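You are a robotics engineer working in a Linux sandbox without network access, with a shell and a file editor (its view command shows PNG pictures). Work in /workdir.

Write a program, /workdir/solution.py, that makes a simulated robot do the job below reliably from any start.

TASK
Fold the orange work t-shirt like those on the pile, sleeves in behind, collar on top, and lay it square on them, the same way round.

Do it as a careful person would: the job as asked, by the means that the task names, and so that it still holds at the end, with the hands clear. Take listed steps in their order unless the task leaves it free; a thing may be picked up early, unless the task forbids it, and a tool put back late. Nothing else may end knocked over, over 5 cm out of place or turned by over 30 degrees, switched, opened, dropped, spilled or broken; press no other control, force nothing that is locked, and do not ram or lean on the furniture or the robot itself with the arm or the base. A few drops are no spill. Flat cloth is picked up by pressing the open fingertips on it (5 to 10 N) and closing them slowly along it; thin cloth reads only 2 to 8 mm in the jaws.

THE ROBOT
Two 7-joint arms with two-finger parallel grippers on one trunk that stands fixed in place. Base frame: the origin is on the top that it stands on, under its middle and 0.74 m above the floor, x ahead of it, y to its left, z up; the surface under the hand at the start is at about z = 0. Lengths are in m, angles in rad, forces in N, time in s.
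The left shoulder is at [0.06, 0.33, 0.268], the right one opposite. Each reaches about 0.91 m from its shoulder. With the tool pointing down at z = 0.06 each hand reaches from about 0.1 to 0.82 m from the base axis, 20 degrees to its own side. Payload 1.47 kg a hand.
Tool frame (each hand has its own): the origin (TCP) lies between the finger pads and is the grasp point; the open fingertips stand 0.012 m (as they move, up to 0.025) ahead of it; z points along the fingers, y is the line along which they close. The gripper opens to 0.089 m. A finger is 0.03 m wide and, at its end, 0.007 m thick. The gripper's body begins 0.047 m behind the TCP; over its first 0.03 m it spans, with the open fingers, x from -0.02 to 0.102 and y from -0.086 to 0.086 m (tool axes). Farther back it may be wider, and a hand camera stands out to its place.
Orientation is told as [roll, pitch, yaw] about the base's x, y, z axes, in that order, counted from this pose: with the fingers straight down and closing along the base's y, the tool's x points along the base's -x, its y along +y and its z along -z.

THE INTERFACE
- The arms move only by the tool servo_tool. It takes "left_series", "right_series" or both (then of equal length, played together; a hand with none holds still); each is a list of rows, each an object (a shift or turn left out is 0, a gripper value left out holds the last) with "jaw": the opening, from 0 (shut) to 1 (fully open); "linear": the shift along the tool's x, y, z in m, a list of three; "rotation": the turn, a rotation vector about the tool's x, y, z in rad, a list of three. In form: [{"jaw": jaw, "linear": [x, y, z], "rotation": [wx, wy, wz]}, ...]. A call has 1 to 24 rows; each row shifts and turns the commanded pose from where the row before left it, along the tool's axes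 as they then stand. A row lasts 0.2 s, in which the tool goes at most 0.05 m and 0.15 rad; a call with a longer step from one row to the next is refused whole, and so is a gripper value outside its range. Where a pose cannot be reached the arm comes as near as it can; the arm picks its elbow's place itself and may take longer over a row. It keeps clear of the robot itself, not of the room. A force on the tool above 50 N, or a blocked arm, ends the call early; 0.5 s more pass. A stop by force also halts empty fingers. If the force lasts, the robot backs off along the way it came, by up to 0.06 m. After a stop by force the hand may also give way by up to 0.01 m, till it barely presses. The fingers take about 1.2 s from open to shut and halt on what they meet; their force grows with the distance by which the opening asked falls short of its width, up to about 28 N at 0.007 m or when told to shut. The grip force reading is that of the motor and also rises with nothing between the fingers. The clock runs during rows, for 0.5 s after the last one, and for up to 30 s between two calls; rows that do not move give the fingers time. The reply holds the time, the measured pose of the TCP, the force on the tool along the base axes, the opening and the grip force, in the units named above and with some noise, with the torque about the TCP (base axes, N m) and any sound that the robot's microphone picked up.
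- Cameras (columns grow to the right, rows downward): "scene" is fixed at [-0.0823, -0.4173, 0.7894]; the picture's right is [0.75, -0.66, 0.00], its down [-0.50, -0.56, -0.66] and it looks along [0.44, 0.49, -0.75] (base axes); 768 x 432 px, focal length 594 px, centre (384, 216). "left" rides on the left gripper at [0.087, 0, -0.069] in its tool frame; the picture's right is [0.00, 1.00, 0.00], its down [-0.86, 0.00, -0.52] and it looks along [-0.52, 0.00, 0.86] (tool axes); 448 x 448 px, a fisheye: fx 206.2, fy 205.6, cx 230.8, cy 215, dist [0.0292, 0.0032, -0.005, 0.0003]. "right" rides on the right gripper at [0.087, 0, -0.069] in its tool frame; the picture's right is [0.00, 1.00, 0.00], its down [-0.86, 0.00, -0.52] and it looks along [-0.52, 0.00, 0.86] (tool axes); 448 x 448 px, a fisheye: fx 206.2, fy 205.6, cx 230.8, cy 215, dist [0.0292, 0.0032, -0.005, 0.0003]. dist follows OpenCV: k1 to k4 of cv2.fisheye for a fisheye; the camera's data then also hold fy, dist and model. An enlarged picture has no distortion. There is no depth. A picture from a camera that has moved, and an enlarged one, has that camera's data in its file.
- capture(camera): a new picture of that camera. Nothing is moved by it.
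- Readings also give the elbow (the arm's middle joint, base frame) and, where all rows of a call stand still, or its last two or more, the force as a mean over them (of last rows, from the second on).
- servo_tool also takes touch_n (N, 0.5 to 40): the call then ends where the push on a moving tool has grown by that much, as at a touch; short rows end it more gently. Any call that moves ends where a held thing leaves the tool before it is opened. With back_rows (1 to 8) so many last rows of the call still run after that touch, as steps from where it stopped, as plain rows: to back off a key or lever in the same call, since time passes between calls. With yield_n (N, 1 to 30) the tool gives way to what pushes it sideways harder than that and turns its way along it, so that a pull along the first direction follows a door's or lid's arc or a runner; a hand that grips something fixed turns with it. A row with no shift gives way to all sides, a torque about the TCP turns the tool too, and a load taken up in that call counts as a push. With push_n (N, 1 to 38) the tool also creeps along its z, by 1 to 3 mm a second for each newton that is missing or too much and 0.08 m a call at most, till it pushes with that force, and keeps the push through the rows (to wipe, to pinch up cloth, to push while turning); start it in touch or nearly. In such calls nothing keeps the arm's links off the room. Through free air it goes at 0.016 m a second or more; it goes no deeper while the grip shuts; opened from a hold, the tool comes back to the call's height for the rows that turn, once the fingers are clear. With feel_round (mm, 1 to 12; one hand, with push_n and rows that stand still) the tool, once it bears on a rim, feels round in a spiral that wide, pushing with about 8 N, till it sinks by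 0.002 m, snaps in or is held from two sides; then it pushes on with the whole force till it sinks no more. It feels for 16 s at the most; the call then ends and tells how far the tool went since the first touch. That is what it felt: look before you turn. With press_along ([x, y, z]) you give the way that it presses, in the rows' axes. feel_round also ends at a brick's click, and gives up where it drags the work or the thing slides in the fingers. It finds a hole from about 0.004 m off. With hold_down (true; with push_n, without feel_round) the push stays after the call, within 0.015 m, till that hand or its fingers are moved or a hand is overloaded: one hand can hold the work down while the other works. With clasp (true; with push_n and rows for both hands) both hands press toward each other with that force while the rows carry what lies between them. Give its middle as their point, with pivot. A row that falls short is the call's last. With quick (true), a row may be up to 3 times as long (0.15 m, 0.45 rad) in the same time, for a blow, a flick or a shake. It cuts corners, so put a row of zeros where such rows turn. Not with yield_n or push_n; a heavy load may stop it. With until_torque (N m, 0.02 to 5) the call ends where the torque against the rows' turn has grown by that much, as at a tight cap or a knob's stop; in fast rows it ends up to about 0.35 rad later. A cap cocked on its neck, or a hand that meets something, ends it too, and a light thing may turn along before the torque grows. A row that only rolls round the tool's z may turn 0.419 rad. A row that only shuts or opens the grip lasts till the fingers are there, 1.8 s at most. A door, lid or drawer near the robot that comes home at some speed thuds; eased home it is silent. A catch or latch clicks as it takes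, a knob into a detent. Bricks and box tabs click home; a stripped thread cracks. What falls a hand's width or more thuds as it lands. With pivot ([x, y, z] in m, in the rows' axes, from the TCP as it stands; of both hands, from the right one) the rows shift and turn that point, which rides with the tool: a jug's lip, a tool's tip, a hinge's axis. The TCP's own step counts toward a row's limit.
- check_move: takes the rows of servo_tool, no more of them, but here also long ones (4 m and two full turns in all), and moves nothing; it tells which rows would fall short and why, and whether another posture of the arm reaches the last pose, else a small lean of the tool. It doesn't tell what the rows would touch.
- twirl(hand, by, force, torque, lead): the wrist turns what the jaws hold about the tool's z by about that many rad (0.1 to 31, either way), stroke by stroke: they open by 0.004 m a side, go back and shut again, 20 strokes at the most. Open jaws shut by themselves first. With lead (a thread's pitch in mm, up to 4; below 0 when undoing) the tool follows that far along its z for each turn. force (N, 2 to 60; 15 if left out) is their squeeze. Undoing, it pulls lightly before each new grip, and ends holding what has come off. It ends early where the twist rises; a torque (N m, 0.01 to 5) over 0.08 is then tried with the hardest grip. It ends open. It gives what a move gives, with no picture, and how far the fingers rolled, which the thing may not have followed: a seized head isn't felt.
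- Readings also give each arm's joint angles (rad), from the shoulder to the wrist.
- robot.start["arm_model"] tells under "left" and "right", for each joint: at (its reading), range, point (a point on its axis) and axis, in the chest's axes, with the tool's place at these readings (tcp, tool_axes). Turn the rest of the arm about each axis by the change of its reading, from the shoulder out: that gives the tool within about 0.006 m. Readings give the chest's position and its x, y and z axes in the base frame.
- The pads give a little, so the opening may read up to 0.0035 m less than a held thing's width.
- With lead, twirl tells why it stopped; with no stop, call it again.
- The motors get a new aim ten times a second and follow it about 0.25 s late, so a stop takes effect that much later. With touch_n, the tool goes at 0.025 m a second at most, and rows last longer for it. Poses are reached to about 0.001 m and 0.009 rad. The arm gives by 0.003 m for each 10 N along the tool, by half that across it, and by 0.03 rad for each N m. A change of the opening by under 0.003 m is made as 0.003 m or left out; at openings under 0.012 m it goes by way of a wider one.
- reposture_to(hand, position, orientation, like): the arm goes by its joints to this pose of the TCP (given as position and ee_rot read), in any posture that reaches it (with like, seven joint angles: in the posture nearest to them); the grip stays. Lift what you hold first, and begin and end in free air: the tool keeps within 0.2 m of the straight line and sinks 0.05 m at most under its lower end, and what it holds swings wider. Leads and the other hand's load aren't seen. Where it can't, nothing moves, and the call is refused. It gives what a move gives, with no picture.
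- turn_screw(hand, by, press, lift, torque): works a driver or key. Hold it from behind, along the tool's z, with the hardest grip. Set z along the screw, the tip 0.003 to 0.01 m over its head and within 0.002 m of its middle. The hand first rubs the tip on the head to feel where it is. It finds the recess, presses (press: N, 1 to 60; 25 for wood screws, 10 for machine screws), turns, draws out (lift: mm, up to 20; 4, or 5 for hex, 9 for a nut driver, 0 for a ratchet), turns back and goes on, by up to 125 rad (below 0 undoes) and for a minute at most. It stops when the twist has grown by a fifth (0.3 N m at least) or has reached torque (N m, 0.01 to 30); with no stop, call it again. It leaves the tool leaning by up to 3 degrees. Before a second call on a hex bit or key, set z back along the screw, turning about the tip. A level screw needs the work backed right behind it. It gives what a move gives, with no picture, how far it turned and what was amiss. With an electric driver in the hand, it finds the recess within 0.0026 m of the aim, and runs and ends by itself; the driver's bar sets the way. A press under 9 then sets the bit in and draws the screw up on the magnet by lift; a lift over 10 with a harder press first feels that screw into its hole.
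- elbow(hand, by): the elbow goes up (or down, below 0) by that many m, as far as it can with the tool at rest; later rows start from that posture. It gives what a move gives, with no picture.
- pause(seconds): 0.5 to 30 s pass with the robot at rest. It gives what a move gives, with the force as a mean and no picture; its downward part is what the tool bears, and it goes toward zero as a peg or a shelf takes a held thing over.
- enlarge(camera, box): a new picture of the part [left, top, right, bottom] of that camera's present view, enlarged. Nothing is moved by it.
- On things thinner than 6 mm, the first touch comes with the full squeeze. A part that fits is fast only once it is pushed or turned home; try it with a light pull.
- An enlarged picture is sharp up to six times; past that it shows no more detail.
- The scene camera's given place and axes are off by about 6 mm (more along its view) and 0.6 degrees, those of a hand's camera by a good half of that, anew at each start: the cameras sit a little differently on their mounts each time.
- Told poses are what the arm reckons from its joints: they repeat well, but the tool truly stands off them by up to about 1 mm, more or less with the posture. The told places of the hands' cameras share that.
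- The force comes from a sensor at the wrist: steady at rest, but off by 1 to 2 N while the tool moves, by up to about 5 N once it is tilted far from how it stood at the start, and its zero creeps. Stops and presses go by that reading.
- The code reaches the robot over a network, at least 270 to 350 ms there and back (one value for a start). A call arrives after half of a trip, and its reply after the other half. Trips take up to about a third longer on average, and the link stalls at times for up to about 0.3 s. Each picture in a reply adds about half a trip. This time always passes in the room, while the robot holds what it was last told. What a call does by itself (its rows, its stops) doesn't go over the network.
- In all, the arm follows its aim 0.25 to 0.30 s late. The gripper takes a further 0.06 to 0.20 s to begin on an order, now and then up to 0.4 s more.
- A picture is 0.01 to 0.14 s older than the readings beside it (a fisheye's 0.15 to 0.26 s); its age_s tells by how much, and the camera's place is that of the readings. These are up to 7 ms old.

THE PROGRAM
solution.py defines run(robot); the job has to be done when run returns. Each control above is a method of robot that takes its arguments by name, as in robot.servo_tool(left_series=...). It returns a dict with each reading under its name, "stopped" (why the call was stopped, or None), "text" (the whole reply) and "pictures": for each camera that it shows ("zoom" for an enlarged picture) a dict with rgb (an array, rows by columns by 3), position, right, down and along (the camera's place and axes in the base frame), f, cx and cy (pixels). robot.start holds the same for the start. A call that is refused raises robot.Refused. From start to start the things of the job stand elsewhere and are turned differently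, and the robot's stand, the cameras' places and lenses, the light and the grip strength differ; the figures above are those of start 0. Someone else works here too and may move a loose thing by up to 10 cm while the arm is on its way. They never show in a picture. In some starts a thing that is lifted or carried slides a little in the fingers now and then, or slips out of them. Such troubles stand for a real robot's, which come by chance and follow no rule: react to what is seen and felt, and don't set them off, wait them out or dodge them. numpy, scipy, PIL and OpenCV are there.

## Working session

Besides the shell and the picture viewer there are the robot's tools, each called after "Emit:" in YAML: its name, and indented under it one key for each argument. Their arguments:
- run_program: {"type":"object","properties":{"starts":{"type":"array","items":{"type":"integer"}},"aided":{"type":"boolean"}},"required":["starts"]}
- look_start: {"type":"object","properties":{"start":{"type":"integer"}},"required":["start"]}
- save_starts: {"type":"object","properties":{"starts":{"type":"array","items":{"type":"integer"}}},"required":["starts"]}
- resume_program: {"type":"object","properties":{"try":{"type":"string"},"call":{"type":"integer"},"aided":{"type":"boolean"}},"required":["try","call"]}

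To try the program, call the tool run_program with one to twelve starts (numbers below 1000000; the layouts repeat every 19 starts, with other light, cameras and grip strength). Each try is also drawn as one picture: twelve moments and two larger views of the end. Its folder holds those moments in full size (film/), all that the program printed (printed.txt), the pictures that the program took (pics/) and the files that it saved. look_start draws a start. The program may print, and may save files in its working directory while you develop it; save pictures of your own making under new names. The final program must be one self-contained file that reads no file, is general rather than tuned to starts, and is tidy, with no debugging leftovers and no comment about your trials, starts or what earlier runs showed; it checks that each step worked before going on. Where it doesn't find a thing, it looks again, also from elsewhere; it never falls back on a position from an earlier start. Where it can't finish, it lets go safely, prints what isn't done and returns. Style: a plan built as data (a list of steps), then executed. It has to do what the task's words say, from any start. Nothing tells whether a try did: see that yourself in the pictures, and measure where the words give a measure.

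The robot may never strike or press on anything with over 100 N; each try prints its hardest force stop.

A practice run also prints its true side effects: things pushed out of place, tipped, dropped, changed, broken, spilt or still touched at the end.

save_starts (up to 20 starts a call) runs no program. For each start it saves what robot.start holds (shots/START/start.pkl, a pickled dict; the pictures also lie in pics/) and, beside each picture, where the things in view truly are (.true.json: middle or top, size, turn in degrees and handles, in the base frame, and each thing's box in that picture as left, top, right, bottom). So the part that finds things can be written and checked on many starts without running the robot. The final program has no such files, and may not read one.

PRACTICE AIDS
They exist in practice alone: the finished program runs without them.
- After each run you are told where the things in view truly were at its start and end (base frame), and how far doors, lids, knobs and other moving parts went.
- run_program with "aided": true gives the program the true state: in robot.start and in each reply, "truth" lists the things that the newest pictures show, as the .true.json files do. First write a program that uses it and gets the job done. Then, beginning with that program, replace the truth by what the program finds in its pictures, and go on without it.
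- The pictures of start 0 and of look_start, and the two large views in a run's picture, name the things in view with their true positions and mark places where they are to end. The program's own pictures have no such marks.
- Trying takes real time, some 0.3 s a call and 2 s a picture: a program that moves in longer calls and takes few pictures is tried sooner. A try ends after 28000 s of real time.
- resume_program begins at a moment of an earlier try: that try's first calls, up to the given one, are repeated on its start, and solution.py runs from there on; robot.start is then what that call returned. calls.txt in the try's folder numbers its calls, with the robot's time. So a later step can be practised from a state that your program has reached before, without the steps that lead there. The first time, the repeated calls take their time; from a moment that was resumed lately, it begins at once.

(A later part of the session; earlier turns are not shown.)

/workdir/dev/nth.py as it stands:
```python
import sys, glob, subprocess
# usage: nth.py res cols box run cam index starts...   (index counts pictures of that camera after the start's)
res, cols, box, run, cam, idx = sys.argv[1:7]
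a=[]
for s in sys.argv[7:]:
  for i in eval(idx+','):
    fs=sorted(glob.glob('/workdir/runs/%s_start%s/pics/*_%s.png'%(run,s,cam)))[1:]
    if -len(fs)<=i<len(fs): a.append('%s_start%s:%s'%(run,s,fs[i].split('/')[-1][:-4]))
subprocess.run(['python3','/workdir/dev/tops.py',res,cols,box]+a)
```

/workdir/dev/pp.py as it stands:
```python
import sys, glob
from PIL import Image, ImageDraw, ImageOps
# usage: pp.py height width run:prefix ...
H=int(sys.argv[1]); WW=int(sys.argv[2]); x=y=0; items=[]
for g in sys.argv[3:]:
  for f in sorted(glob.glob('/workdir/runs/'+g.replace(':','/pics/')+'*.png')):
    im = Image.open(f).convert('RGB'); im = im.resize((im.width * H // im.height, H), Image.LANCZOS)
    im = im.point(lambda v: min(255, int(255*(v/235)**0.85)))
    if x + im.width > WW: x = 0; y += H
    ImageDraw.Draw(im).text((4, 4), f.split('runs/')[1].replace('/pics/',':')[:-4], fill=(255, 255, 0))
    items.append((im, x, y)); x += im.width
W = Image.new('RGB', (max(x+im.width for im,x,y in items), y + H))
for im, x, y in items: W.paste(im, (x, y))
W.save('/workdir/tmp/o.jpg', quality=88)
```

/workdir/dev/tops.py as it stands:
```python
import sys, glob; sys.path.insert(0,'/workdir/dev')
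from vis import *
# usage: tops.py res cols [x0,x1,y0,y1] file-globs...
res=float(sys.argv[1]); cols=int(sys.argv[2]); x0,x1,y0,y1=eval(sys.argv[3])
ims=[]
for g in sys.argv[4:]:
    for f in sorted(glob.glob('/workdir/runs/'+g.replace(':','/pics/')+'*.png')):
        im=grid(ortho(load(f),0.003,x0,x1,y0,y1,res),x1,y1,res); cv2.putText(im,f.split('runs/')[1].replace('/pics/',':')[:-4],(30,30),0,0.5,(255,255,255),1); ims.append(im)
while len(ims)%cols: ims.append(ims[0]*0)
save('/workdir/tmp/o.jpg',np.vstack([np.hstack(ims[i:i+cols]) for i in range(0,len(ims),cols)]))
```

View /workdir/tmp/o.jpg

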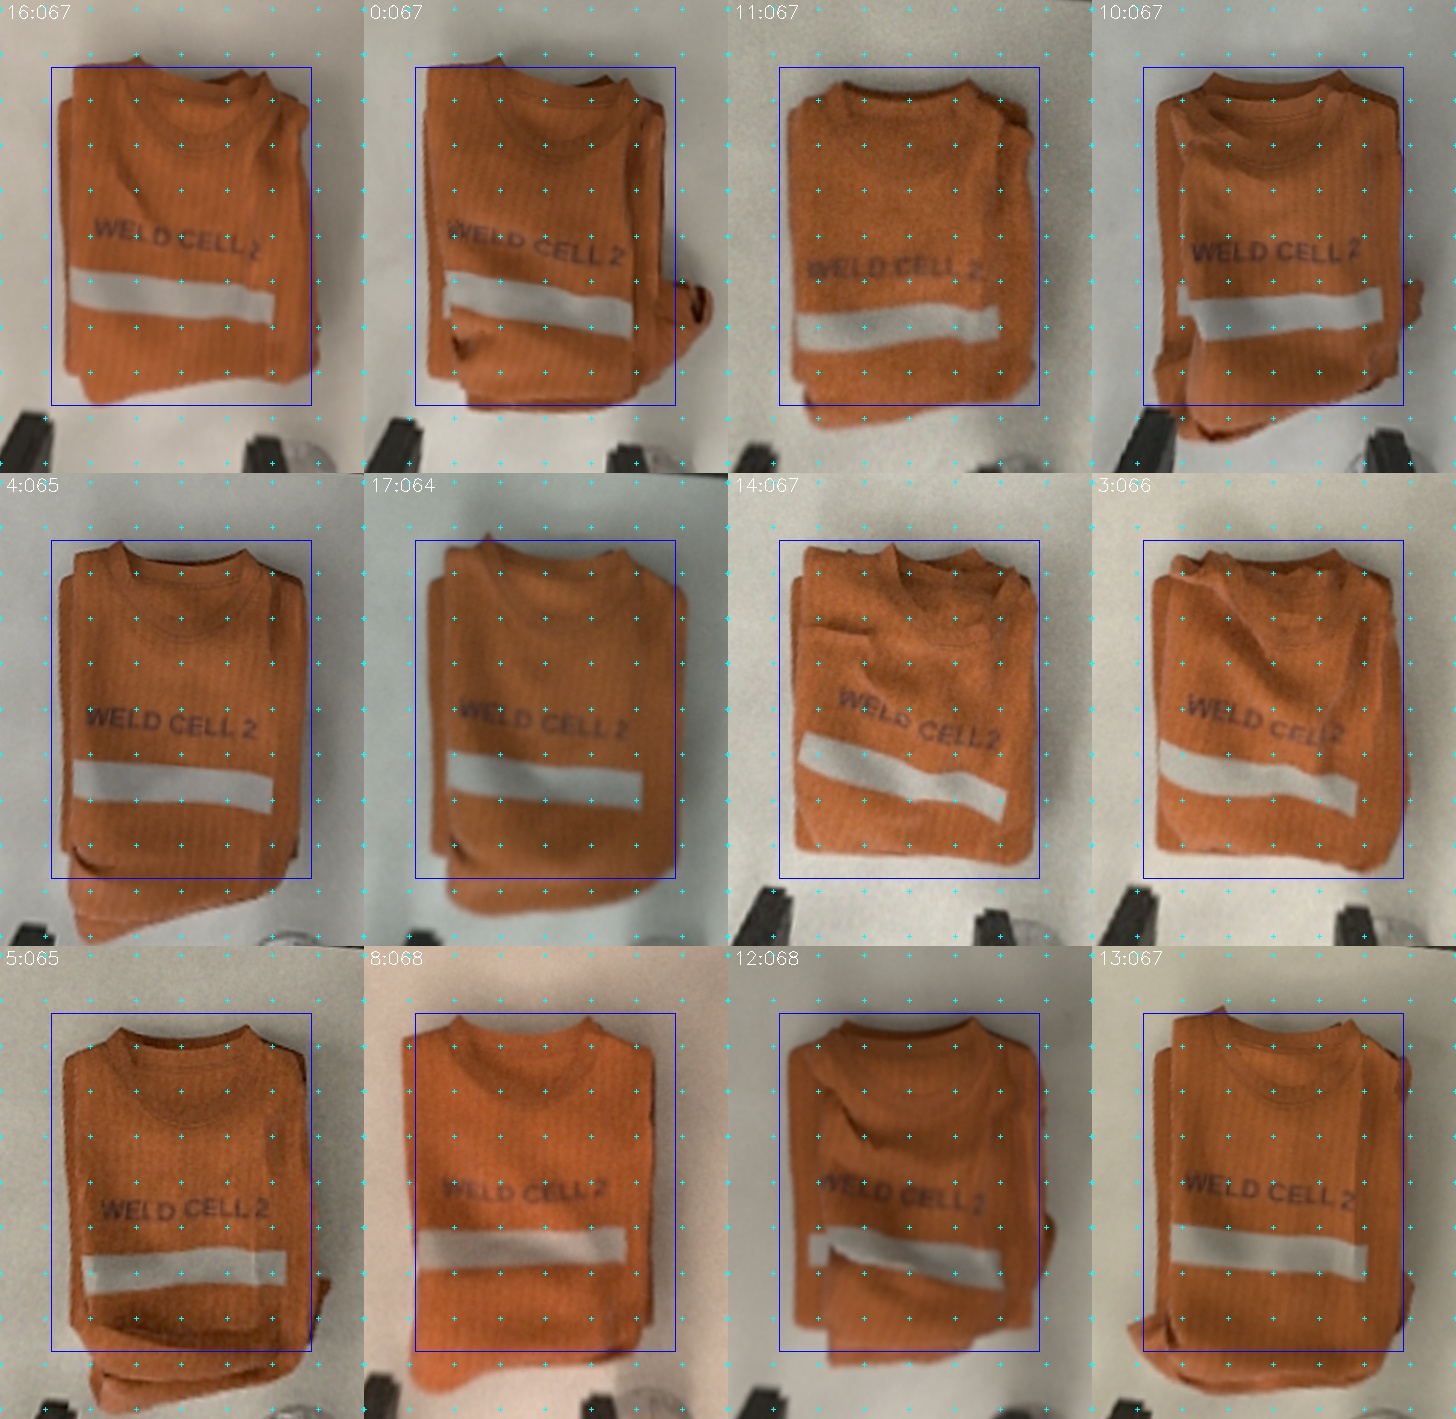

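```bash
cd /workdir; for s in 16 11 14 3 0 10 4 17 5 8 12 13; do echo "--- $s"; sed -n '/^hem/p;/^side spots/,/== tucked/p' runs/014_start$s/log.txt | grep -vE "^==" | sed -n '1,6p;7p;9p' | cut -c1-130; done
```

```text
--- 16
hem [[0.242, 0.228], [0.238, -0.126], [0.068, -0.166], [0.039, 0.169]]
side spots -0.08755236076227338 0.165
    l [0.4812, 0.1559, 0.0289] err 0.004 F [-3.7, 0.1, 10.8] w 0.0408 1.4 q [0.35, 0.31, 0.04, 2.3, -0.03, 0.53, 0.47]
    r [0.254, 0.1459, 0.0322] err 0.008 F [-0.5, -2.9, 14.9] w 0.0413 2.7 q [1.1, 0.45, 0.09, 2.06, -0.07, 0.63, 1.18]
    l [0.4806, 0.1571, 0.0534] err 0.002 F [-0.1, -0.2, -0.2] w 0.0052 27.7 q [0.35, 0.25, 0.04, 2.3, -0.02, 0.6, 0.46]
    r [0.2531, 0.1437, 0.0533] err 0.002 F [0.2, 0.2, 0.0] w 0.0064 15.1 q [1.09, 0.39, 0.1, 2.07, -0.06, 0.68, 1.17]
    l [0.5, -0.2577, 0.5779] err 0.006 F [-4.0, -0.6, -0.8] w 0.0044 28.1 q [0.73, 0.41, 0.3, 1.0, -0.19, 0.76, 1.12]
    TRUTH [[0.486, -0.307, 0.102], [0.569, -0.273, 0.508], [0.412, -0.292, 0.551], [0.483, -0.256, 0.09]] [0.578, -0.259, 0.452] 0
--- 11
hem [[0.226, 0.233], [0.228, -0.115], [0.104, -0.164], [0.021, 0.171]]
side spots -0.07869196855677688 0.165
    l [0.4806, 0.1464, 0.0299] err 0.005 F [-2.6, 0.9, 10.4] w 0.0397 1.2 q [0.11, 0.33, 0.29, 2.29, -0.18, 0.54, 0.52]
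    r [0.261, 0.1537, 0.0312] err 0.007 F [-1.0, -2.6, 12.7] w 0.0408 2.8 q [1.13, 0.47, 0.04, 2.02, -0.04, 0.65, 1.22]
    l [0.4791, 0.1469, 0.0542] err 0.001 F [-0.2, 0.4, -0.6] w 0.0051 24.9 q [0.1, 0.26, 0.31, 2.29, -0.14, 0.61, 0.49]
    r [0.2599, 0.152, 0.0529] err 0.003 F [0.1, -0.1, 0.2] w 0.0059 15.4 q [1.13, 0.42, 0.05, 2.03, -0.03, 0.7, 1.22]
    l [0.4974, -0.2555, 0.5811] err 0.003 F [-3.2, 0.7, -0.7] w 0.0049 25.0 q [0.87, 0.39, 0.08, 1.01, -0.04, 0.76, 1.05]
    TRUTH [[0.46, -0.313, 0.108], [0.563, -0.275, 0.526], [0.443, -0.293, 0.54], [0.446, -0.284, 0.08]] [0.573, -0.259, 0.429] 0.0
--- 14
hem [[0.31, 0.146], [0.233, -0.135], [0.079, -0.184], [0.08, 0.217]]
side spots -0.09094248385269456 0.15
    l [0.4839, 0.1788, 0.0301] err 0.005 F [-3.2, -0.2, 11.1] w 0.0406 1.5 q [0.32, 0.29, 0.02, 2.33, -0.01, 0.52, 0.55]
    r [0.2705, 0.1373, 0.0296] err 0.006 F [-2.2, -3.4, 14.2] w 0.0406 2.2 q [1.17, 0.44, -0.02, 2.08, 0.01, 0.62, 0.94]
    l [0.483, 0.1803, 0.0545] err 0.001 F [-0.2, 0.1, -0.1] w 0.0045 28.1 q [0.32, 0.22, 0.02, 2.33, -0.01, 0.59, 0.55]
    r [0.2694, 0.1352, 0.0518] err 0.003 F [-0.1, 0.4, -0.1] w 0.0061 15.6 q [1.17, 0.39, -0.02, 2.08, 0.0, 0.67, 0.94]
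    l [0.4994, -0.2581, 0.5815] err 0.003 F [-3.2, -0.6, 1.2] w 0.0038 27.6 q [0.72, 0.41, 0.32, 1.0, -0.21, 0.76, 1.13]
    TRUTH [[0.521, -0.317, 0.1], [0.542, -0.269, 0.478], [0.387, -0.295, 0.43], [0.516, -0.257, 0.121]] [0.584, -0.263, 0.475] 0.0
--- 3
hem [[0.272, 0.201], [0.247, -0.22], [-0.01, -0.163], [0.006, 0.143]]
side spots -0.08183157456213774 0.15
    l [0.4804, 0.1615, 0.0292] err 0.006 F [-3.9, -1.7, 13.6] w 0.0411 2.5 q [0.37, 0.3, 0.01, 2.32, 0.02, 0.51, 0.42]
    r [0.2692, 0.151, 0.0313] err 0.007 F [-2.9, -4.8, 19.9] w 0.0411 4.3 q [0.81, 0.51, 0.37, 2.0, -0.3, 0.69, 1.31]
    l [0.4793, 0.1639, 0.0521] err 0.003 F [-0.5, -0.4, -0.2] w 0.0048 23.3 q [0.38, 0.24, 0.0, 2.32, 0.0, 0.58, 0.44]
    r [0.2683, 0.1488, 0.0507] err 0.004 F [0.5, 0.7, -0.3] w 0.0048 15.8 q [0.78, 0.46, 0.4, 2.01, -0.27, 0.72, 1.28]
    l [0.4912, -0.2601, 0.5785] err 0.003 F [-3.2, -0.2, 0.1] w 0.0048 24.1 q [0.74, 0.39, 0.3, 1.02, -0.18, 0.76, 1.1]
    TRUTH [[0.517, -0.313, 0.18], [0.557, -0.296, 0.451], [0.337, -0.286, 0.534], [0.5, -0.241, 0.093]] [0.577, -0.249, 0.461] 0.1
--- 0
hem [[0.26, 0.205], [0.253, -0.158], [0.014, -0.161], [0.022, 0.135]]
side spots -0.0822482778905188 0.165
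    l [0.49, 0.1612, 0.0301] err 0.006 F [-3.6, -0.8, 12.5] w 0.0411 3.8 q [0.17, 0.33, 0.2, 2.28, -0.11, 0.54, 0.54]
    r [0.2664, 0.145, 0.0314] err 0.008 F [-1.4, 1.9, 9.8] w 0.0411 1.9 q [2.14, 0.85, -1.09, 1.99, 0.98, 0.93, 0.43]
    l [0.4882, 0.1635, 0.0533] err 0.002 F [-0.7, 0.3, 0.0] w 0.0031 27.4 q [0.17, 0.26, 0.2, 2.28, -0.09, 0.61, 0.53]
    r [0.2654, 0.1409, 0.0557] err 0.002 F [-0.3, 0.3, 0.1] w 0.002 27.7 q [2.18, 0.82, -1.15, 1.99, 0.92, 0.99, 0.46]
    l [0.5031, -0.2547, 0.5799] err 0.002 F [-1.1, 0.2, -0.8] w 0.0031 27.8 q [0.64, 0.43, 0.44, 0.98, -0.29, 0.79, 1.17]
    TRUTH [[0.326, -0.263, 0.041], [0.181, -0.3, 0.197], [0.45, -0.318, 0.384], [0.53, -0.253, 0.091]] [0.597, -0.267, 0.461] 0.12
--- 10
hem [[0.237, 0.236], [0.239, -0.221], [0.107, -0.161], [0.028, 0.176]]
side spots -0.07354568117792634 0.18
    l [0.4827, 0.1511, 0.0291] err 0.005 F [-3.1, 0.1, 11.4] w 0.0413 2.3 q [0.28, 0.31, 0.12, 2.3, -0.05, 0.53, 0.42]
    r [0.252, 0.1589, 0.0296] err 0.006 F [0.2, -1.4, 7.6] w 0.0413 0.9 q [1.28, 0.48, -0.09, 2.02, 0.07, 0.64, 1.17]
    l [0.4812, 0.1522, 0.0543] err 0.001 F [-0.1, 0.0, -0.2] w 0.0033 8.3 q [0.28, 0.25, 0.12, 2.29, -0.04, 0.6, 0.41]
    r [0.25, 0.1576, 0.0549] err 0.001 F [0.2, 0.3, -0.2] w 0.0036 7.6 q [1.28, 0.42, -0.09, 2.02, 0.06, 0.71, 1.17]
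    l [0.518, -0.2583, 0.5802] err 0.002 F [-1.1, -0.4, -0.7] w 0.0033 8.7 q [0.88, 0.43, 0.05, 0.97, -0.03, 0.72, 1.04]
    TRUTH [[0.317, -0.33, 0.04], [0.221, -0.311, 0.208], [0.492, -0.316, 0.4], [0.449, -0.245, 0.074]] [0.571, -0.293, 0.415] 0.1 
--- 4
hem [[0.216, 0.211], [0.214, -0.104], [0.136, -0.121], [-0.004, 0.145]]
side spots -0.08719674016186366 0.18
    l [0.5073, 0.1462, 0.0309] err 0.006 F [-2.7, 1.2, 11.3] w 0.0405 1.5 q [0.33, 0.37, 0.06, 2.2, -0.04, 0.57, 0.41]
    r [0.2626, 0.1514, 0.031] err 0.007 F [-0.5, -1.6, 10.9] w 0.0407 1.7 q [0.96, 0.48, 0.22, 2.04, -0.17, 0.64, 1.3]
    l [0.5063, 0.1471, 0.0546] err 0.001 F [0.0, 0.1, -0.2] w 0.0052 28.2 q [0.33, 0.31, 0.06, 2.19, -0.04, 0.64, 0.41]
    r [0.2618, 0.1489, 0.0548] err 0.002 F [0.3, -0.1, 0.4] w 0.0036 28.2 q [0.95, 0.42, 0.23, 2.03, -0.15, 0.7, 1.29]
    l [0.522, -0.2585, 0.5804] err 0.001 F [-1.3, 0.1, 1.9] w 0.0048 27.1 q [0.78, 0.44, 0.2, 0.97, -0.13, 0.71, 1.05]
    TRUTH [[0.291, -0.336, 0.041], [0.241, -0.334, 0.22], [0.525, -0.288, 0.504], [0.474, -0.296, 0.083]] [0.589, -0.278, 0.438] 0
--- 17
hem [[0.224, 0.226], [0.213, -0.223], [0.021, -0.187], [0.039, 0.171]]
side spots -0.0956932972302835 0.18
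    l [0.5026, 0.142, 0.0282] err 0.004 F [-2.4, 0.7, 8.0] w 0.0408 0.9 q [0.21, 0.38, 0.19, 2.2, -0.13, 0.57, 0.51]
    r [0.2483, 0.1394, 0.0296] err 0.005 F [-0.5, 0.4, 7.8] w 0.0408 2.1 q [1.06, 0.43, 0.13, 2.11, -0.1, 0.6, 1.23]
    l [0.502, 0.1421, 0.0543] err 0.001 F [0.1, -0.2, 0.1] w 0.0048 28.1 q [0.2, 0.32, 0.2, 2.2, -0.11, 0.64, 0.49]
    r [0.248, 0.1359, 0.054] err 0.002 F [0.7, 0.4, -0.3] w 0.0061 17.7 q [1.05, 0.37, 0.14, 2.1, -0.08, 0.67, 1.22]
    l [0.5399, -0.2608, 0.5823] err 0.004 F [-2.1, -1.1, -0.6] w 0.0044 27.7 q [0.66, 0.49, 0.38, 0.95, -0.3, 0.65, 1.1]
    TRUTH [[0.29, -0.323, 0.043], [0.341, -0.309, 0.241], [0.468, -0.289, 0.402], [0.517, -0.288, 0.085]] [0.612, -0.264, 0.446] 0
--- 5
hem [[0.208, 0.213], [0.237, -0.206], [0.049, -0.203], [0.016, 0.174]]
side spots -0.07828409057640331 0.15
    l [0.4652, 0.1495, 0.0285] err 0.004 F [-3.6, 1.4, 12.0] w 0.0389 2.2 q [0.33, 0.28, 0.09, 2.35, -0.05, 0.51, 0.41]
    r [0.2617, 0.1585, 0.0316] err 0.008 F [-1.1, -2.4, 12.6] w 0.0408 2.7 q [0.85, 0.52, 0.35, 1.99, -0.28, 0.68, 1.42]
    l [0.4641, 0.1505, 0.0534] err 0.002 F [-0.3, 0.2, 0.0] w 0.0036 22.4 q [0.32, 0.21, 0.09, 2.35, -0.04, 0.58, 0.41]
    r [0.2602, 0.1566, 0.0543] err 0.002 F [1.0, 0.3, -0.1] w 0.0053 21.5 q [0.83, 0.46, 0.37, 2.0, -0.25, 0.72, 1.4]
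    l [0.4765, -0.2675, 0.5797] err 0.003 F [-4.7, 0.3, 0.6] w 0.0036 21.8 q [0.96, 0.38, -0.0, 1.01, 0.01, 0.78, 1.05]
    TRUTH [[0.296, -0.324, 0.049], [0.231, -0.29, 0.22], [0.411, -0.307, 0.399], [0.461, -0.292, 0.088]] [0.573, -0.269, 0.44] 0.0
--- 8
hem [[0.225, 0.221], [0.204, -0.234], [0.076, -0.203], [0.025, 0.182]]
side spots -0.09738473660480575 0.165
    l [0.4713, 0.1604, 0.0284] err 0.004 F [-2.6, 0.4, 8.7] w 0.0408 1.5 q [0.23, 0.28, 0.15, 2.35, -0.08, 0.51, 0.45]
    r [0.2322, 0.16, 0.0286] err 0.004 F [0.7, -1.0, 6.9] w 0.04 0.8 q [1.22, 0.47, 0.01, 2.04, -0.01, 0.63, 1.24]
    l [0.4706, 0.1613, 0.0543] err 0.001 F [0.1, -0.2, -0.3] w 0.0035 28.3 q [0.23, 0.22, 0.16, 2.34, -0.06, 0.58, 0.44]
    r [0.2317, 0.1589, 0.0539] err 0.002 F [0.6, 0.1, -0.3] w 0.0049 18.8 q [1.22, 0.41, 0.01, 2.04, -0.01, 0.69, 1.24]
    l [0.4914, -0.2473, 0.58] err 0.001 F [-0.9, -0.6, -0.4] w 0.0032 28.0 q [0.66, 0.39, 0.41, 1.02, -0.23, 0.82, 1.14]
    TRUTH [[0.346, -0.276, 0.092], [0.298, -0.32, 0.278], [0.466, -0.283, 0.376], [0.459, -0.244, 0.086]] [0.574, -0.259, 0.439] 0
--- 12
hem [[0.211, 0.231], [0.23, -0.129], [0.053, -0.169], [-0.011, 0.171]]
side spots -0.05745835734377411 0.165
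    l [0.4854, 0.1428, 0.03] err 0.006 F [-3.5, 1.3, 10.7] w 0.04 1.3 q [0.38, 0.33, 0.04, 2.26, -0.02, 0.55, 0.43]
    r [0.2855, 0.1478, 0.0304] err 0.007 F [-1.9, 2.2, 9.2] w 0.0407 2.0 q [0.74, 0.52, 0.4, 2.01, -0.32, 0.66, 1.34]
    l [0.484, 0.144, 0.0549] err 0.000 F [-0.2, 0.5, -0.2] w 0.005 19.0 q [0.37, 0.26, 0.04, 2.26, -0.01, 0.61, 0.42]
    r [0.2853, 0.1432, 0.0535] err 0.002 F [-0.2, 0.0, 0.3] w 0.004 27.4 q [0.73, 0.47, 0.42, 2.01, -0.28, 0.73, 1.32]
    l [0.4863, -0.2642, 0.5808] err 0.001 F [-3.3, 1.4, -0.1] w 0.0047 18.6 q [0.75, 0.4, 0.3, 1.0, -0.18, 0.77, 1.12]
    TRUTH [[0.337, -0.242, 0.041], [0.275, -0.31, 0.161], [0.421, -0.293, 0.445], [0.503, -0.265, 0.083]] [0.571, -0.227, 0.445] 0
--- 13
hem [[0.187, 0.253], [0.194, -0.214], [0.048, -0.189], [0.005, 0.15]]
side spots -0.10004911933292512 0.165
    l [0.481, 0.1395, 0.0284] err 0.004 F [-3.5, 0.3, 11.3] w 0.0404 2.0 q [0.08, 0.34, 0.34, 2.27, -0.22, 0.55, 0.55]
    r [0.2403, 0.1448, 0.0283] err 0.004 F [-0.7, -1.9, 8.3] w 0.0408 1.8 q [0.74, 0.49, 0.48, 2.08, -0.37, 0.65, 1.48]
    l [0.4798, 0.1405, 0.0537] err 0.002 F [0.2, 0.5, -0.4] w 0.0044 28.2 q [0.06, 0.28, 0.36, 2.27, -0.17, 0.61, 0.52]
    r [0.2398, 0.1443, 0.054] err 0.002 F [1.0, -0.4, -0.7] w 0.0036 28.1 q [0.72, 0.44, 0.51, 2.08, -0.32, 0.71, 1.45]
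    l [0.5229, -0.2617, 0.5785] err 0.004 F [-3.3, 1.0, -1.1] w 0.0044 28.1 q [0.64, 0.47, 0.43, 0.97, -0.32, 0.7, 1.14]
    TRUTH [[0.275, -0.336, 0.048], [0.206, -0.256, 0.236], [0.484, -0.289, 0.406], [0.509, -0.277, 0.085]] [0.605, -0.258, 0.444] 
```

```bash
cd /workdir; a=""; for s in 16 11 14 3 0 10 4 17 5 8 12 13; do f=$(ls runs/014_start$s/pics/*_scene.png | sed -n 3p); a="$a 014_start$s:$(basename $f .png)"; done; python3 dev/pp.py 280 1500 $a
```

```text
(no output)
```

View /workdir/tmp/o.jpg

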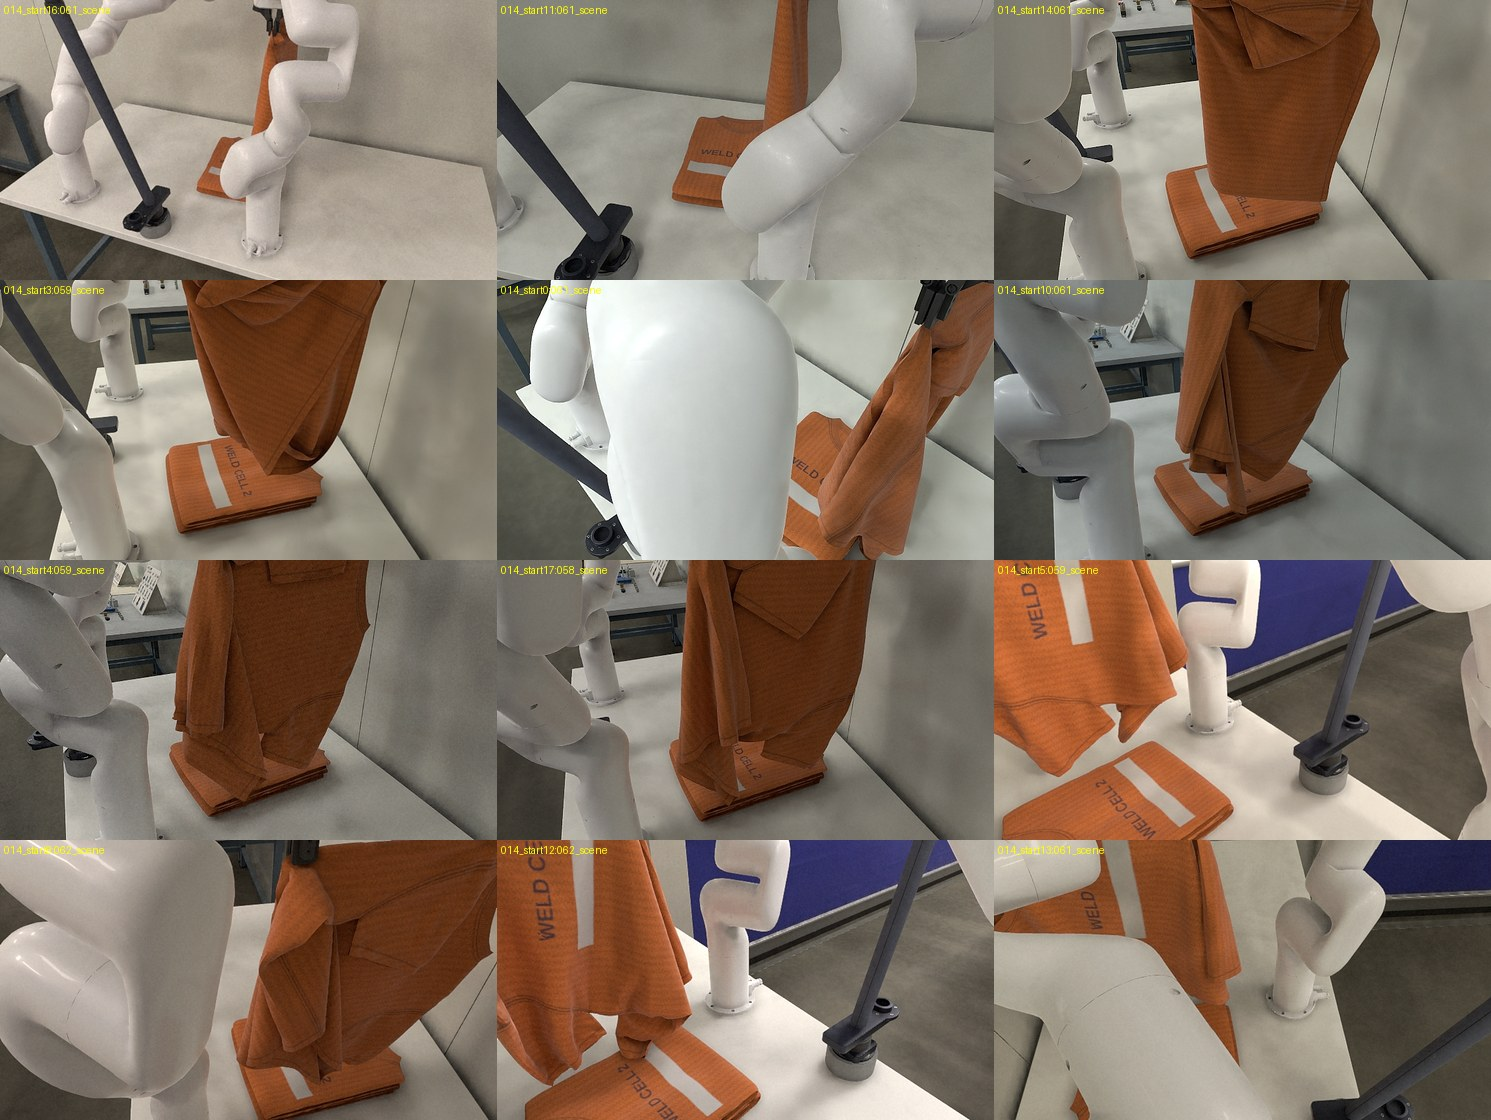

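```bash
cd /workdir; ls runs | sed 's/_start.*//' | uniq -c; for f in e3 e4 e5 e6; do echo "=== $f"; cat dev/$f.py | cut -c1-240; done
```

```text
      1 002
      1 003
      1 004
      4 005
      2 007
      4 008
     12 009
     12 010
      6 011
      8 012
     12 013
     12 014
=== e3
def run(robot):
    A = Arms(robot)
    var = {0.3906: 0, 0.4629: 1, 0.4623: 2, 0.4596: 3}.get(robot.start["left_position"][0], 0)
    print("variant", var)
    survey(A)
    pic = A.look("left")
    a = corner_near(pic, A.truth["own_corners"][0]); s = corner_near(pic, A.truth["own_corners"][2])
    s = corner_near(A.look("right"), s["p"]); print(s)
    gs = s["p"] + 0.025 * s["back"] + 0.015 * s["fwd"]
    ys = (ang(s["back"])) % (2 * PI)
    if var in (1, 3):
        g = a["p"] + 0.02 * a["back"] + 0.015 * a["fwd"]
        yaw = ang(a["fwd"]) % (2 * PI)
        A.go(left=[(at(g, 0.12), rot(yaw), 0.04), (at(g, 0.045),)], right=[((0.36, -0.3, 0.36), rot(PI + 0.6))])
        A.nip({"left": g})
        A.go(step=0.04, left=[((0.52, 0.06, 0.15), rot(yaw + 0.2)), ((0.53, 0.05, 0.30), rot(3.5)), ((0.56, 0.2, 0.08), rot(3.6)), (None, None, 0.04), ((0.52, 0.2, 0.2),), ((0.36, 0.15, 0.3), rot(PI))]); A.show("pulled")
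        pic = A.look("right"); s = corner_near(pic, A.truth["own_corners"][2]); print(s)
        gs = s["p"] + 0.025 * s["back"] + 0.015 * s["fwd"]; ys = (ang(s["back"])) % (2 * PI)
        A.go(right=[(at(gs, 0.12), rot(ys), 0.04), (at(gs, 0.045),)])
        A.nip({"right": gs})
    else:
        A.go(right=[(at(gs, 0.12), rot(ys), 0.04), (at(gs, 0.045),)], left=[((0.3, 0.08, 0.36), rot(2.6))])
        A.nip({"right": gs}, slow=var == 2)
        A.go(step=0.04, right=[((0.5, -0.3, 0.2), rot(ys - 0.4)), ((0.53, -0.25, 0.42), rot(2.3))]); A.show("pulled")
    pic = A.look("left"); A.look("scene")
    b = corner_near(pic, A.truth["own_corners"][1]); print(b)
    g = b["p"] + 0.015 * b["back"] + 0.015 * b["fwd"]
    yaw = (ang(b["fwd"]) + PI) % (2 * PI)
    A.go(left=[(at(g + [0.02, 0.02], 0.2), rot(yaw), 0.04), (at(g, 0.09),)]); A.show("over B")
    b = corner_near(A.look("left"), b["p"]); print(b)
    g = b["p"] + 0.015 * b["back"] + 0.015 * b["fwd"]
    A.nip({"left": g}, slow=var == 2)
    R = lambda l: rot(PI / 2, (l, 0))
    A.go(left=[((0.27, 0.15, 0.25), rot(2.0)), ((0.36, 0.3, 0.5), R(0.3)), ((0.36, 0.33, 0.72), R(0.9))],
         right=[((0.45, -0.22, 0.42), rot(1.9)), ((0.36, -0.18, 0.6), R(0.5)), ((0.36, -0.18, 0.80), R(1.0))])
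    A.show("hung"); A.look("scene")
    for y in (-0.2, -0.22):
        A.go(right=[((0.36, y, 0.80),)]); A.show("stretch")
        A.look("scene")
        if A.last["right_force"][1] - A.last["left_force"][1] > 6: break
    A.look("left"); A.look("right")
    A.go(left=[((0.24, 0.36, 0.68), R(0.6)), ((0.22, 0.37, 0.62), R(0.3)), ((0.56, 0.39, 0.16), R(0.0))],
         right=[((0.16, -0.16, 0.76), R(0.8)), ((0.15, -0.15, 0.70), R(0.6)), ((0.56, -0.13, 0.24), R(0.0))])
    A.show("laid"); A.look("scene"); A.look("left"); A.look("right")
    A.go(step=0.03, left=[((0.58, 0.39, 0.11),), ((0.54, 0.39, 0.07),), ((0.49, 0.39, 0.035),)],
         right=[((0.58, -0.13, 0.19),), ((0.49, -0.13, 0.12),), ((0.40, -0.13, 0.035),)])
    A.show("down"); A.look("scene"); A.look("left"); A.look("right")
    A.go(left=[(None, None, 0.04), (at(A.cmd["left"][0], 0.15),), ((0.42, 0.3, 0.42), rot(PI), FULL)], right=[(None, None, 0.04), (at(A.cmd["right"][0], 0.15),), ((0.42, -0.08, 0.42), rot(PI), FULL)])
    A.show("end"); A.look("scene"); A.look("left"); A.look("right")
=== e4
def finish(A, y=(0.3, -0.08)):
    A.go(**{h: [(None, None, 0.04), (A.cmd[h][0] + [0, 0, 0.12],), ((0.42, yy, 0.42), rot(PI), FULL)] for h, yy in zip(HANDS, y)})
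    A.show("end"); A.look("scene"); A.look("left"); A.look("right")
def run(robot):
    A = Arms(robot); var = variant(robot); say("variant", var)
    survey(A)
    PL = shirt_outline(A.look("left"))
    a = corner_on(PL, A.truth["own_corners"][0]); s = corner_on(PL, A.truth["own_corners"][2])
    d = {3: 0.02, 4: 0.02, 5: 0.02, 7: 0.02, 8: 0.215, 9: 0.10}.get(var, 0.18)
    g, t = edge_spot(PL, s["i"], d, 0.018)
    ys = near_yaw(ang(t) + PI / 2, PI + 0.3)
    if var == 5:
        ga, ta = edge_spot(PL, a["i"], 0.025, 0.018); ya = near_yaw(ang(ta) + PI / 2, PI)
        go2(A, left=[(at(ga, 0.12), ya, 0.04), (at(ga, 0.045), ya)], right=[(at(g, 0.12), ys, 0.04), (at(g, 0.045), ys)])
        A.nip({"left": ga, "right": g})
        go2(A, step=0.03, left=[((0.50, 0.3, 0.08), ya + 0.3), ((0.55, 0.5, 0.04), ya + 0.5)], right=[((0.52, -0.27, 0.08), ys - 0.2), ((0.56, -0.25, 0.04), ys - 0.4)])
        A.show("stretched"); return finish(A)
    if var == 10:
        c = np.array(A.truth["own_corners"][3][:2]) + [-0.02, -0.02]
        go2(A, left=[(at(c, 0.15), PI, 0.0), (at(c, 0.07), PI)], right=[((0.45, -0.35, 0.3), PI)])
        go2(A, left=[(at(c, 0.025), PI)], opts=dict(touch_n=5)); A.sync(["left"]); A.show("pinned")
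        g, t = edge_spot(PL, s["i"], 0.02, 0.018); ys = near_yaw(ang(t) + PI / 2, PI + 0.3)
        go2(A, right=[(at(g, 0.12), ys, 0.04), (at(g, 0.045), ys)]); A.nip({"right": g})
        go2(A, step=0.02, right=[(at(g + [0.14, -0.04], 0.05), ys + 0.5)]); A.show("pulled")
        return finish(A, (0.1, -0.3))
    go2(A, right=[(at(g, 0.12), ys, 0.04), (at(g, 0.045), ys)], left=[((0.3, 0.12, 0.36), 2.6)])
    A.nip({"right": g})
    if var == 4:
        go2(A, step=0.03, right=[((0.58, -0.33, 0.05), ys + 0.6)]); return finish(A, (0.1, -0.3))
    if var == 6:
        go2(A, step=0.04, right=[((0.32, -0.1, 0.2), ys), ((0.3, 0.05, 0.42), ys), ((0.5, -0.3, 0.04), ys + 0.3)]); return finish(A, (0.1, -0.3))
    if var == 7:
        go2(A, step=0.04, right=[((0.36, -0.15, 0.25), ys), ((0.32, 0.08, 0.5), ys), ((0.55, -0.35, 0.04), ys + 0.3)]); return finish(A, (0.1, -0.3))
    zp = 0.42 - 0.8 * d
    go2(A, step=0.04, right=[((0.5, -0.25 + 0.3 * d, 0.15), ys - 0.4), ((0.55, -0.22, zp), 2.3)]); A.show("pulled")
    P = shirt_outline(A.look("left")); A.look("scene")
    b = corner_on(P, A.truth["own_corners"][1])
    db = 0.02 if var in (3, 11) else 0.097
    g, t = edge_spot(P, b["i"], -db, 0.016); yaw = near_yaw(ang(t) + PI / 2, 2.7); print(b, g, yaw)
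    go2(A, left=[(at(g + [0.02, 0.02], 0.2), yaw, 0.04), (at(g, 0.09), yaw)]); A.show("over B")
    P = shirt_outline(A.look("left")); b = corner_on(P, b["p"])
    g2, t = edge_spot(P, b["i"], -db, 0.016); print(g, g2)
    A.nip({"left": g2 if np.linalg.norm(g2 - g) < 0.025 else g})
    H = PI / 2
    up = 0.36 - 0.85 * d - (0.24 - db)          # how much farther out the right hand holds
    zl = 0.58 + 0.097 - db
    span = 0.55 + 0.2 * d
    yl = 0.42; yr = yl - span
    go2(A, left=[((0.3, 0.18, 0.22), 2.0), ((0.36, yl - 0.08, 0.42), H), ((0.36, yl - 0.03, zl + 0.03), H)],
        right=[((0.45, -0.18, zp + 0.05), 1.9), ((0.36, yr, 0.45 + up), H), ((0.36, yr, zl + 0.03 + up), H)])
    A.show("hung"); A.look("scene")
    go2(A, left=[((0.36, yl, zl + 0.03), H)]); A.show("stretch"); A.look("scene"); A.look("left"); A.look("right")
    def both(*pts, **kw):
        go2(A, left=[((p[0], yl, p[1]), H) for p in pts], right=[((p[-2], yr, p[-1]), H) for p in pts], **kw)
    if var in (0, 8):
        k = 0.31 if var == 0 else 0.29
        both((0.33, k + 0.23, 0.33, k + 0.23 + up), (0.56, k, 0.56, k + up), step=0.03); A.show("mid"); A.look("scene"); A.look("left"); A.look("right")
        both((0.56 - k + 0.03, 0.03, 0.56 - k + 0.03 - up, 0.03), step=0.03)
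    elif var == 2:
        both((0.22, 0.55, 0.17, 0.62), (0.24, 0.41, 0.22, 0.47), (0.60, 0.03, 0.61, 0.03), step=0.03)
    else:
        both((0.58, zl, 0.58, zl + up), (0.60, zl - 0.16, 0.58, zl - 0.16 + up), step=0.04)
        both((0.25, 0.03, 0.16 if up < 0.09 else 0.14, 0.03), step=0.03)
    A.show("down"); A.look("scene")
    finish(A)
=== e5
H = PI / 2
def grab(A, spots, gap=0.04, floor=0.0, lift=0.03):
    """hands stand above; two calls so that the press is logged"""
    poses = {}
    for h, xy in spots.items():
        R = A.cmd[h][1]; z = floor + tip(gap); top = max(A.cmd[h][0][2] - z, 0.02)
        poses[h] = [(at(xy, z + dz), R, gap) for dz in (0.66 * top + 0.004, 0.33 * top + 0.008, 0.01, 0.004, 0.0)]
    A.play(poses); A.show("pressed")
    for h, xy in spots.items():
        R = A.cmd[h][1]
        ws = [w for w in (0.07, 0.055, 0.04) if w < gap - 0.005]
        ps = [(at(xy, floor + tip(w)), R, w) for w in ws]
        z = floor + tip(min(gap, 0.04))
        poses[h] = ps + [(at(xy, z), R, 0.0), (at(xy, z + 0.002), R, 0.0), (at(xy, z + 0.012), R, 0.0), (at(xy, z + lift), R, 0.0)]
    A.play(poses); A.show("grabbed")
def tuck(A, yl, yr, up, k, extra, xf=0.56):
    def both(pts, **kw):
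        go2(A, left=[((p[0], yl, p[1]), H) for p in pts], right=[((p[-2], yr, p[-1]), H) for p in pts], **kw)
    xe = xf - k + 0.03 - extra
    both([(xf - 0.23, k + 0.23, xf - 0.23, k + 0.23 + up), (xf, k, xf, k + up), (xe, 0.03, xe - up, 0.03)], step=0.035)
    A.show("tucked")
def release(A, hands, gap=0.04, back=None):
    return {h: [(None, None, gap), (A.cmd[h][0] + (0, 0, 0.1) if back is None else A.cmd[h][0] + at(0.015 * back, 0.02),)] for h in hands}
def run(robot):
    A = Arms(robot); var = variant(robot); say("variant", var)
    survey(A)
    PL = shirt_outline(A.look("left"))
    s = corner_on(PL, A.truth["own_corners"][2])
    pile = Front(A.look("right"), 0.036, (0.2, -0.6), (1, 0)); print("PILE", pile)
    g, t = edge_spot(PL, s["i"], 0.18, 0.018)
    ys = near_yaw(ang(t) + H, PI + 0.3)
    go2(A, right=[(at(g, 0.12), ys, 0.04), (at(g, 0.045), ys)], left=[((0.3, 0.15, 0.36), 2.6)])
    A.nip({"right": g})
    go2(A, step=0.04, right=[((0.5, -0.19, 0.16), ys - 0.4), ((0.55, -0.16, 0.34), 2.3)]); A.show("pulled")
    P = shirt_outline(A.look("left"))
    b = corner_on(P, A.truth["own_corners"][1])
    g, t = edge_spot(P, b["i"], -0.1, 0.016); yaw = near_yaw(ang(t) + H, 2.7); print(b, g, yaw)
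    go2(A, left=[(at(g + [0.02, 0.02], 0.2), yaw, 0.04), (at(g, 0.09), yaw)]); A.show("over B")
    P = shirt_outline(A.look("left")); b = corner_on(P, b["p"])
    g2, t = edge_spot(P, b["i"], -0.1, 0.016); print(g, g2)
    A.nip({"left": g2 if np.linalg.norm(g2 - g) < 0.025 else g})
    yl = 0.36; yr = yl - 0.586; up = 0.064
    go2(A, left=[((0.3, 0.15, 0.22), 2.0), ((0.34, yl - 0.07, 0.42), H), ((0.33, yl, 0.60), H)],
        right=[((0.45, -0.2, 0.38), 1.9), ((0.36, yr, 0.5), H), ((0.33, yr, 0.60 + up), H)])
    A.show("hung")
    tuck(A, yl, yr, up, 0.333, 0.0, 0.575)
    go2(A, right=[(A.cmd["right"][0], H, 0.04), (A.cmd["right"][0] + (0, 0, 0.1), H), ((0.40, -0.2, 0.30), H)])
    F = Front(A.look("right"), 0.005, (0.42, -0.03), (0, -1)); print("PASS1", F)
    half = 0.142
    p1 = F.world(F.ends(-half)[1] - 0.016, -half); yaw = near_yaw(ang(F.u), H)
    go2(A, right=[(at(p1, 0.1), yaw), (at(p1, 0.05), yaw)])
    A.nip({"right": p1})
    span = np.linalg.norm(p1 - A.cmd["left"][0][:2]) + 0.005; print("span", span)
    yr = yl - span
    go2(A, left=[((0.40, yl, 0.2), H), ((0.33, yl, 0.60), H)], right=[((0.40, yr, 0.2), H), ((0.33, yr, 0.60), H)]); A.show("hung2"); A.look("scene")
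    k, extra = [(0.333, 0.0), (0.333, 0.02), (0.32, 0.03), (0.325, 0.015)][var % 4]
    tuck(A, yl, yr, 0.0, k, extra, 0.575)
    go2(A, left=[(A.cmd["left"][0], H, 0.04), (A.cmd["left"][0] + (0, 0, 0.1), H), ((0.40, 0.38, 0.36), 2.6)],
        right=[(A.cmd["right"][0], H, 0.04), (A.cmd["right"][0] + (0, 0, 0.1), H), ((0.45, -0.03, 0.42), PI)])
    F = Front(A.look("right"), 0.005, (0.42, -0.03), (0, -1)); print("PASS2", F); A.show("strip")
    us = F.local(F.top)[0] - 0.365
    v0, v1 = F.sides(us)
    L = 0.365
    if var < 3:
        gl = (us, (v0 + v1) / 2); g = F.world(*gl); gap = (0.04, 0.085, 0.06)[var]
        yaw = near_yaw(ang(F.u) + H, 2 * PI)
        go2(A, right=[((0.42, -0.02, 0.25), 4.7), (at(g, 0.12), yaw, gap), (at(g, 0.055), yaw)], left=[((0.33, 0.5, 0.36), 2.6)])
        grab(A, {"right": g}, gap, 0.001)
        lead = g + F.u * (0.3 if var == 2 else 0.08)
        go2(A, step=0.035, right=[(at(lead, 0.36), yaw), (at(lead, 0.48), yaw)]); A.show("lifted"); A.look("scene"); A.look("left")
        yaw_end = yaw + wrap(ang(pile.u) - ang(F.u), H) - 2 * PI
        go2(A, step=0.035, right=[((0.45, -0.25, 0.48), (yaw + yaw_end) / 2), ((0.45, -0.4, 0.48), yaw_end)])
        goal = pile.world(-0.103, 0); d = -pile.u; kind = "hang"
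    else:
        gf, gn = F.world(us, v1 - 0.017), F.world(us, v0 + 0.017); yaw = near_yaw(ang(F.u) + H, PI)
        go2(A, left=[((0.52, 0.28, 0.25), yaw), (at(gf, 0.1), yaw), (at(gf, 0.05), yaw)], right=[(at(gn + (0.02, -0.08), 0.25), yaw), (at(gn, 0.1), yaw), (at(gn, 0.05), yaw)])
        grab(A, {"left": gf, "right": gn}, 0.04, 0.001)
        c, w, a0 = (gf + gn) / 2, np.linalg.norm(gf - gn) / 2, ang(gf - gn)
        pts = [(c + 0.14 * F.u, 0.25, a0), (c + 0.16 * F.u, 0.42, a0 + 0.2), ((0.48, -0.1), 0.43, 0.8), ((0.54, -0.1), 0.43, 1.2), ((0.61, -0.1), 0.41, H), ((0.25, -0.1), 0.035, H)]
        go2(A, step=0.035, **{h: [(at(np.array(p) + sg * w * vec(a), z), yaw + a - a0) for p, z, a in pts] for h, sg in (("left", 1), ("right", -1))}); A.show("halved"); A.look("scene")
        y = 1.5 * PI
        go2(A, left=[(A.cmd["left"][0], y, 0.04), (A.cmd["left"][0] + (-0.01, 0, 0.1), y), ((0.33, 0.3, 0.3), 4.0)],
            right=[(A.cmd["right"][0], y, 0.04), (A.cmd["right"][0] + (-0.01, 0, 0.1), y), ((0.44, -0.12, 0.38), PI)])
        F = Front(A.look("right"), 0.012, (0.35, -0.1), (1, 0)); print("FOLDED", F); A.show("folded")
        u0 = F.ends(0)[0]; ut = F.local(F.top)[0]; um = (u0 + ut - 0.02) / 2; v0, v1 = F.sides(um); vm = (v0 + v1) / 2
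        how, hgt = {3: ("spine", 1), 4: ("spine", 0.22), 5: ("collar", 1), 6: ("side", 0.16), 7: ("side", 1), 8: ("corner", 0.10), 9: ("side", 0.09), 10: ("side", 0.23), 11: ("spine", 0.13)}[var]
        gl, dl, gap, L = {"spine": ((u0 + 0.012, vm), (-1, 0), 0.05, 0.365), "collar": ((ut - 0.05, vm), (1, 0), 0.07, 0.33), "side": ((um, v0 + 0.012), (0, -1), 0.05, 0.28),
                          "corner": ((u0 + 0.022, F.sides(u0 + 0.03)[0] + 0.022), (-0.7, -0.7), 0.06, 0.45)}[how]
        g = F.world(*gl); d0 = unit(F.world(*dl) - F.c); d = unit(pile.world(*dl) - pile.c)
        yaw = near_yaw(ang(d0) + H, 2.6)
        go2(A, right=[(at(g, 0.14), yaw, gap), (at(g, 0.06), yaw)])
        grab(A, {"right": g}, gap, 0.004)
        yaw_end = yaw + wrap(ang(pile.u) - ang(F.u), 0)
        goal = pile.world(gl[0] - (u0 + ut) / 2 + 0.08, gl[1] - vm)
        kind = "hang" if hgt == 1 else "drag"
        if kind == "hang":
            go2(A, step=0.035, right=[(at(g - 0.6 * L * d0, L), yaw), (at(g - 0.6 * L * d0, L + 0.11), yaw)]); A.show("lifted"); A.look("scene"); A.look("left")
    if kind == "hang":
        go2(A, step=0.035, right=[(at(goal - (L + 0.02) * d, L + 0.09), yaw_end)]); A.show("over"); A.look("scene")
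        go2(A, step=0.025, right=[(at(goal - (L + 0.01) * d, L + 0.05), yaw_end), (at(goal - 0.02 * d, 0.075), yaw_end), (at(goal, 0.07), yaw_end)])
    elif how == "spine":
        go2(A, step=0.03, right=[(at(g + 0.5 * hgt * F.u + (0, -0.05), hgt), yaw + 0.4), ((0.42, -0.35, hgt), yaw + 0.9), (at(goal - 0.40 * d + (0, 0.06), hgt), yaw_end + 0.7), (at(goal - 0.3 * d, hgt), yaw_end + 0.2)]); A.show("over"); A.l
        go2(A, step=0.025, right=[(at(goal - (hgt - 0.05) * d, hgt), yaw_end), (at(goal, 0.07), yaw_end)])
    else:
        go2(A, step=0.03, right=[(at(g + (0, -0.03), hgt), yaw), (at(goal - 0.33 * unit(d + (0, -0.5)) + (0.03, 0), hgt), yaw_end)]); A.show("over"); A.look("scene")
        go2(A, step=0.025, right=[(at(goal - (hgt - 0.05) * d, hgt), yaw_end), (at(goal, 0.07), yaw_end)])
    A.show("placed"); A.look("scene")
    p = A.cmd["right"][0]; m = pile.world(0.11, 0)
    go2(A, right=[(p, yaw_end, 0.05), (p + at(0.01 * d, 0.08), yaw_end), (at(m, 0.40), PI)])
    pic = A.look("right"); A.show("end"); A.look("scene")
    robot.enlarge(camera="right", box=[90, 30, 370, 310])
    print("END", Front(pic, 0.05, pile.c, pile.u))
=== e6
H = PI / 2
def truth(A, tag):
    r = A.robot.capture(camera="right")
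    print(tag, [(t["centre"], t["yaw"], t["tilt"]) for t in r["truth"] if "folded" in t["name"]], "F", A.last["right_force"], A.last["right_position"])
    return r["pictures"]["right"]
def run(robot):
    A = Arms(robot); var = variant(robot); say("variant", var)
    survey(A)
    pile = Front(truth(A, "start"), 0.036, (0.2, -0.6), (1, 0)); c = pile.world(0.078, 0)
    if var < 2:
        w = (0.0, FULL)[var]; z = 0.039 + tip(w)
        A.go(right=[(at(c, 0.1), rot(PI), w), (at(c, z + 0.01),)])
        A.go(right=[(at(c, z - 0.015),)], opts=dict(touch_n=(10, 5)[var])); A.sync(["right"]); A.show("touch")
        p = A.cmd["right"][0] - (0, 0, 0.002)
        for d in ((0.05, 0), (0.1, 0), (0.1, -0.06)):
            A.go(step=0.015, right=[(p + at(d, 0),)]); truth(A, "drag")
    else:
        d, half, lean, dist = {2: (pile.u, 0.186, 0.0, 0.15), 3: (pile.u, 0.186, 0.5, 0.15), 4: (-perp(pile.u), 0.143, 0.4, 0.12), 5: (-pile.u, 0.186, 0.4, 0.09)}[var]
        if var == 4: c = c + 0.02 * pile.u
        yaw = near_yaw(ang(d), 2.4); R = rot(yaw, lean * d)
        z = 0.006 + 0.012 * np.cos(lean) + 0.015 * np.sin(lean)
        p = at(c - (half + 0.04) * d, z)
        A.go(right=[(p + (0, 0, 0.12), R, FULL), (p + (0, 0, 0.02),), (p,)]); truth(A, "behind")
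        for k in (0.03, 0.06, 0.1, 0.04 + dist):
            A.go(step=0.015, right=[(p + at(k * d, 0),)]); truth(A, "push %.2f" % k)
    A.go(right=[(A.cmd["right"][0] + (0, 0, 0.1),), (at(c + (0.1, 0), 0.4), rot(PI))]); truth(A, "end")
```

```bash
cd /workdir; python3 dev/nth.py 0.0025 3 0.0,0.7,-0.35,0.62 014 left 3 16 0 11 10 4 17 14 3 5 8 12 13
```

```text
(no output)
```

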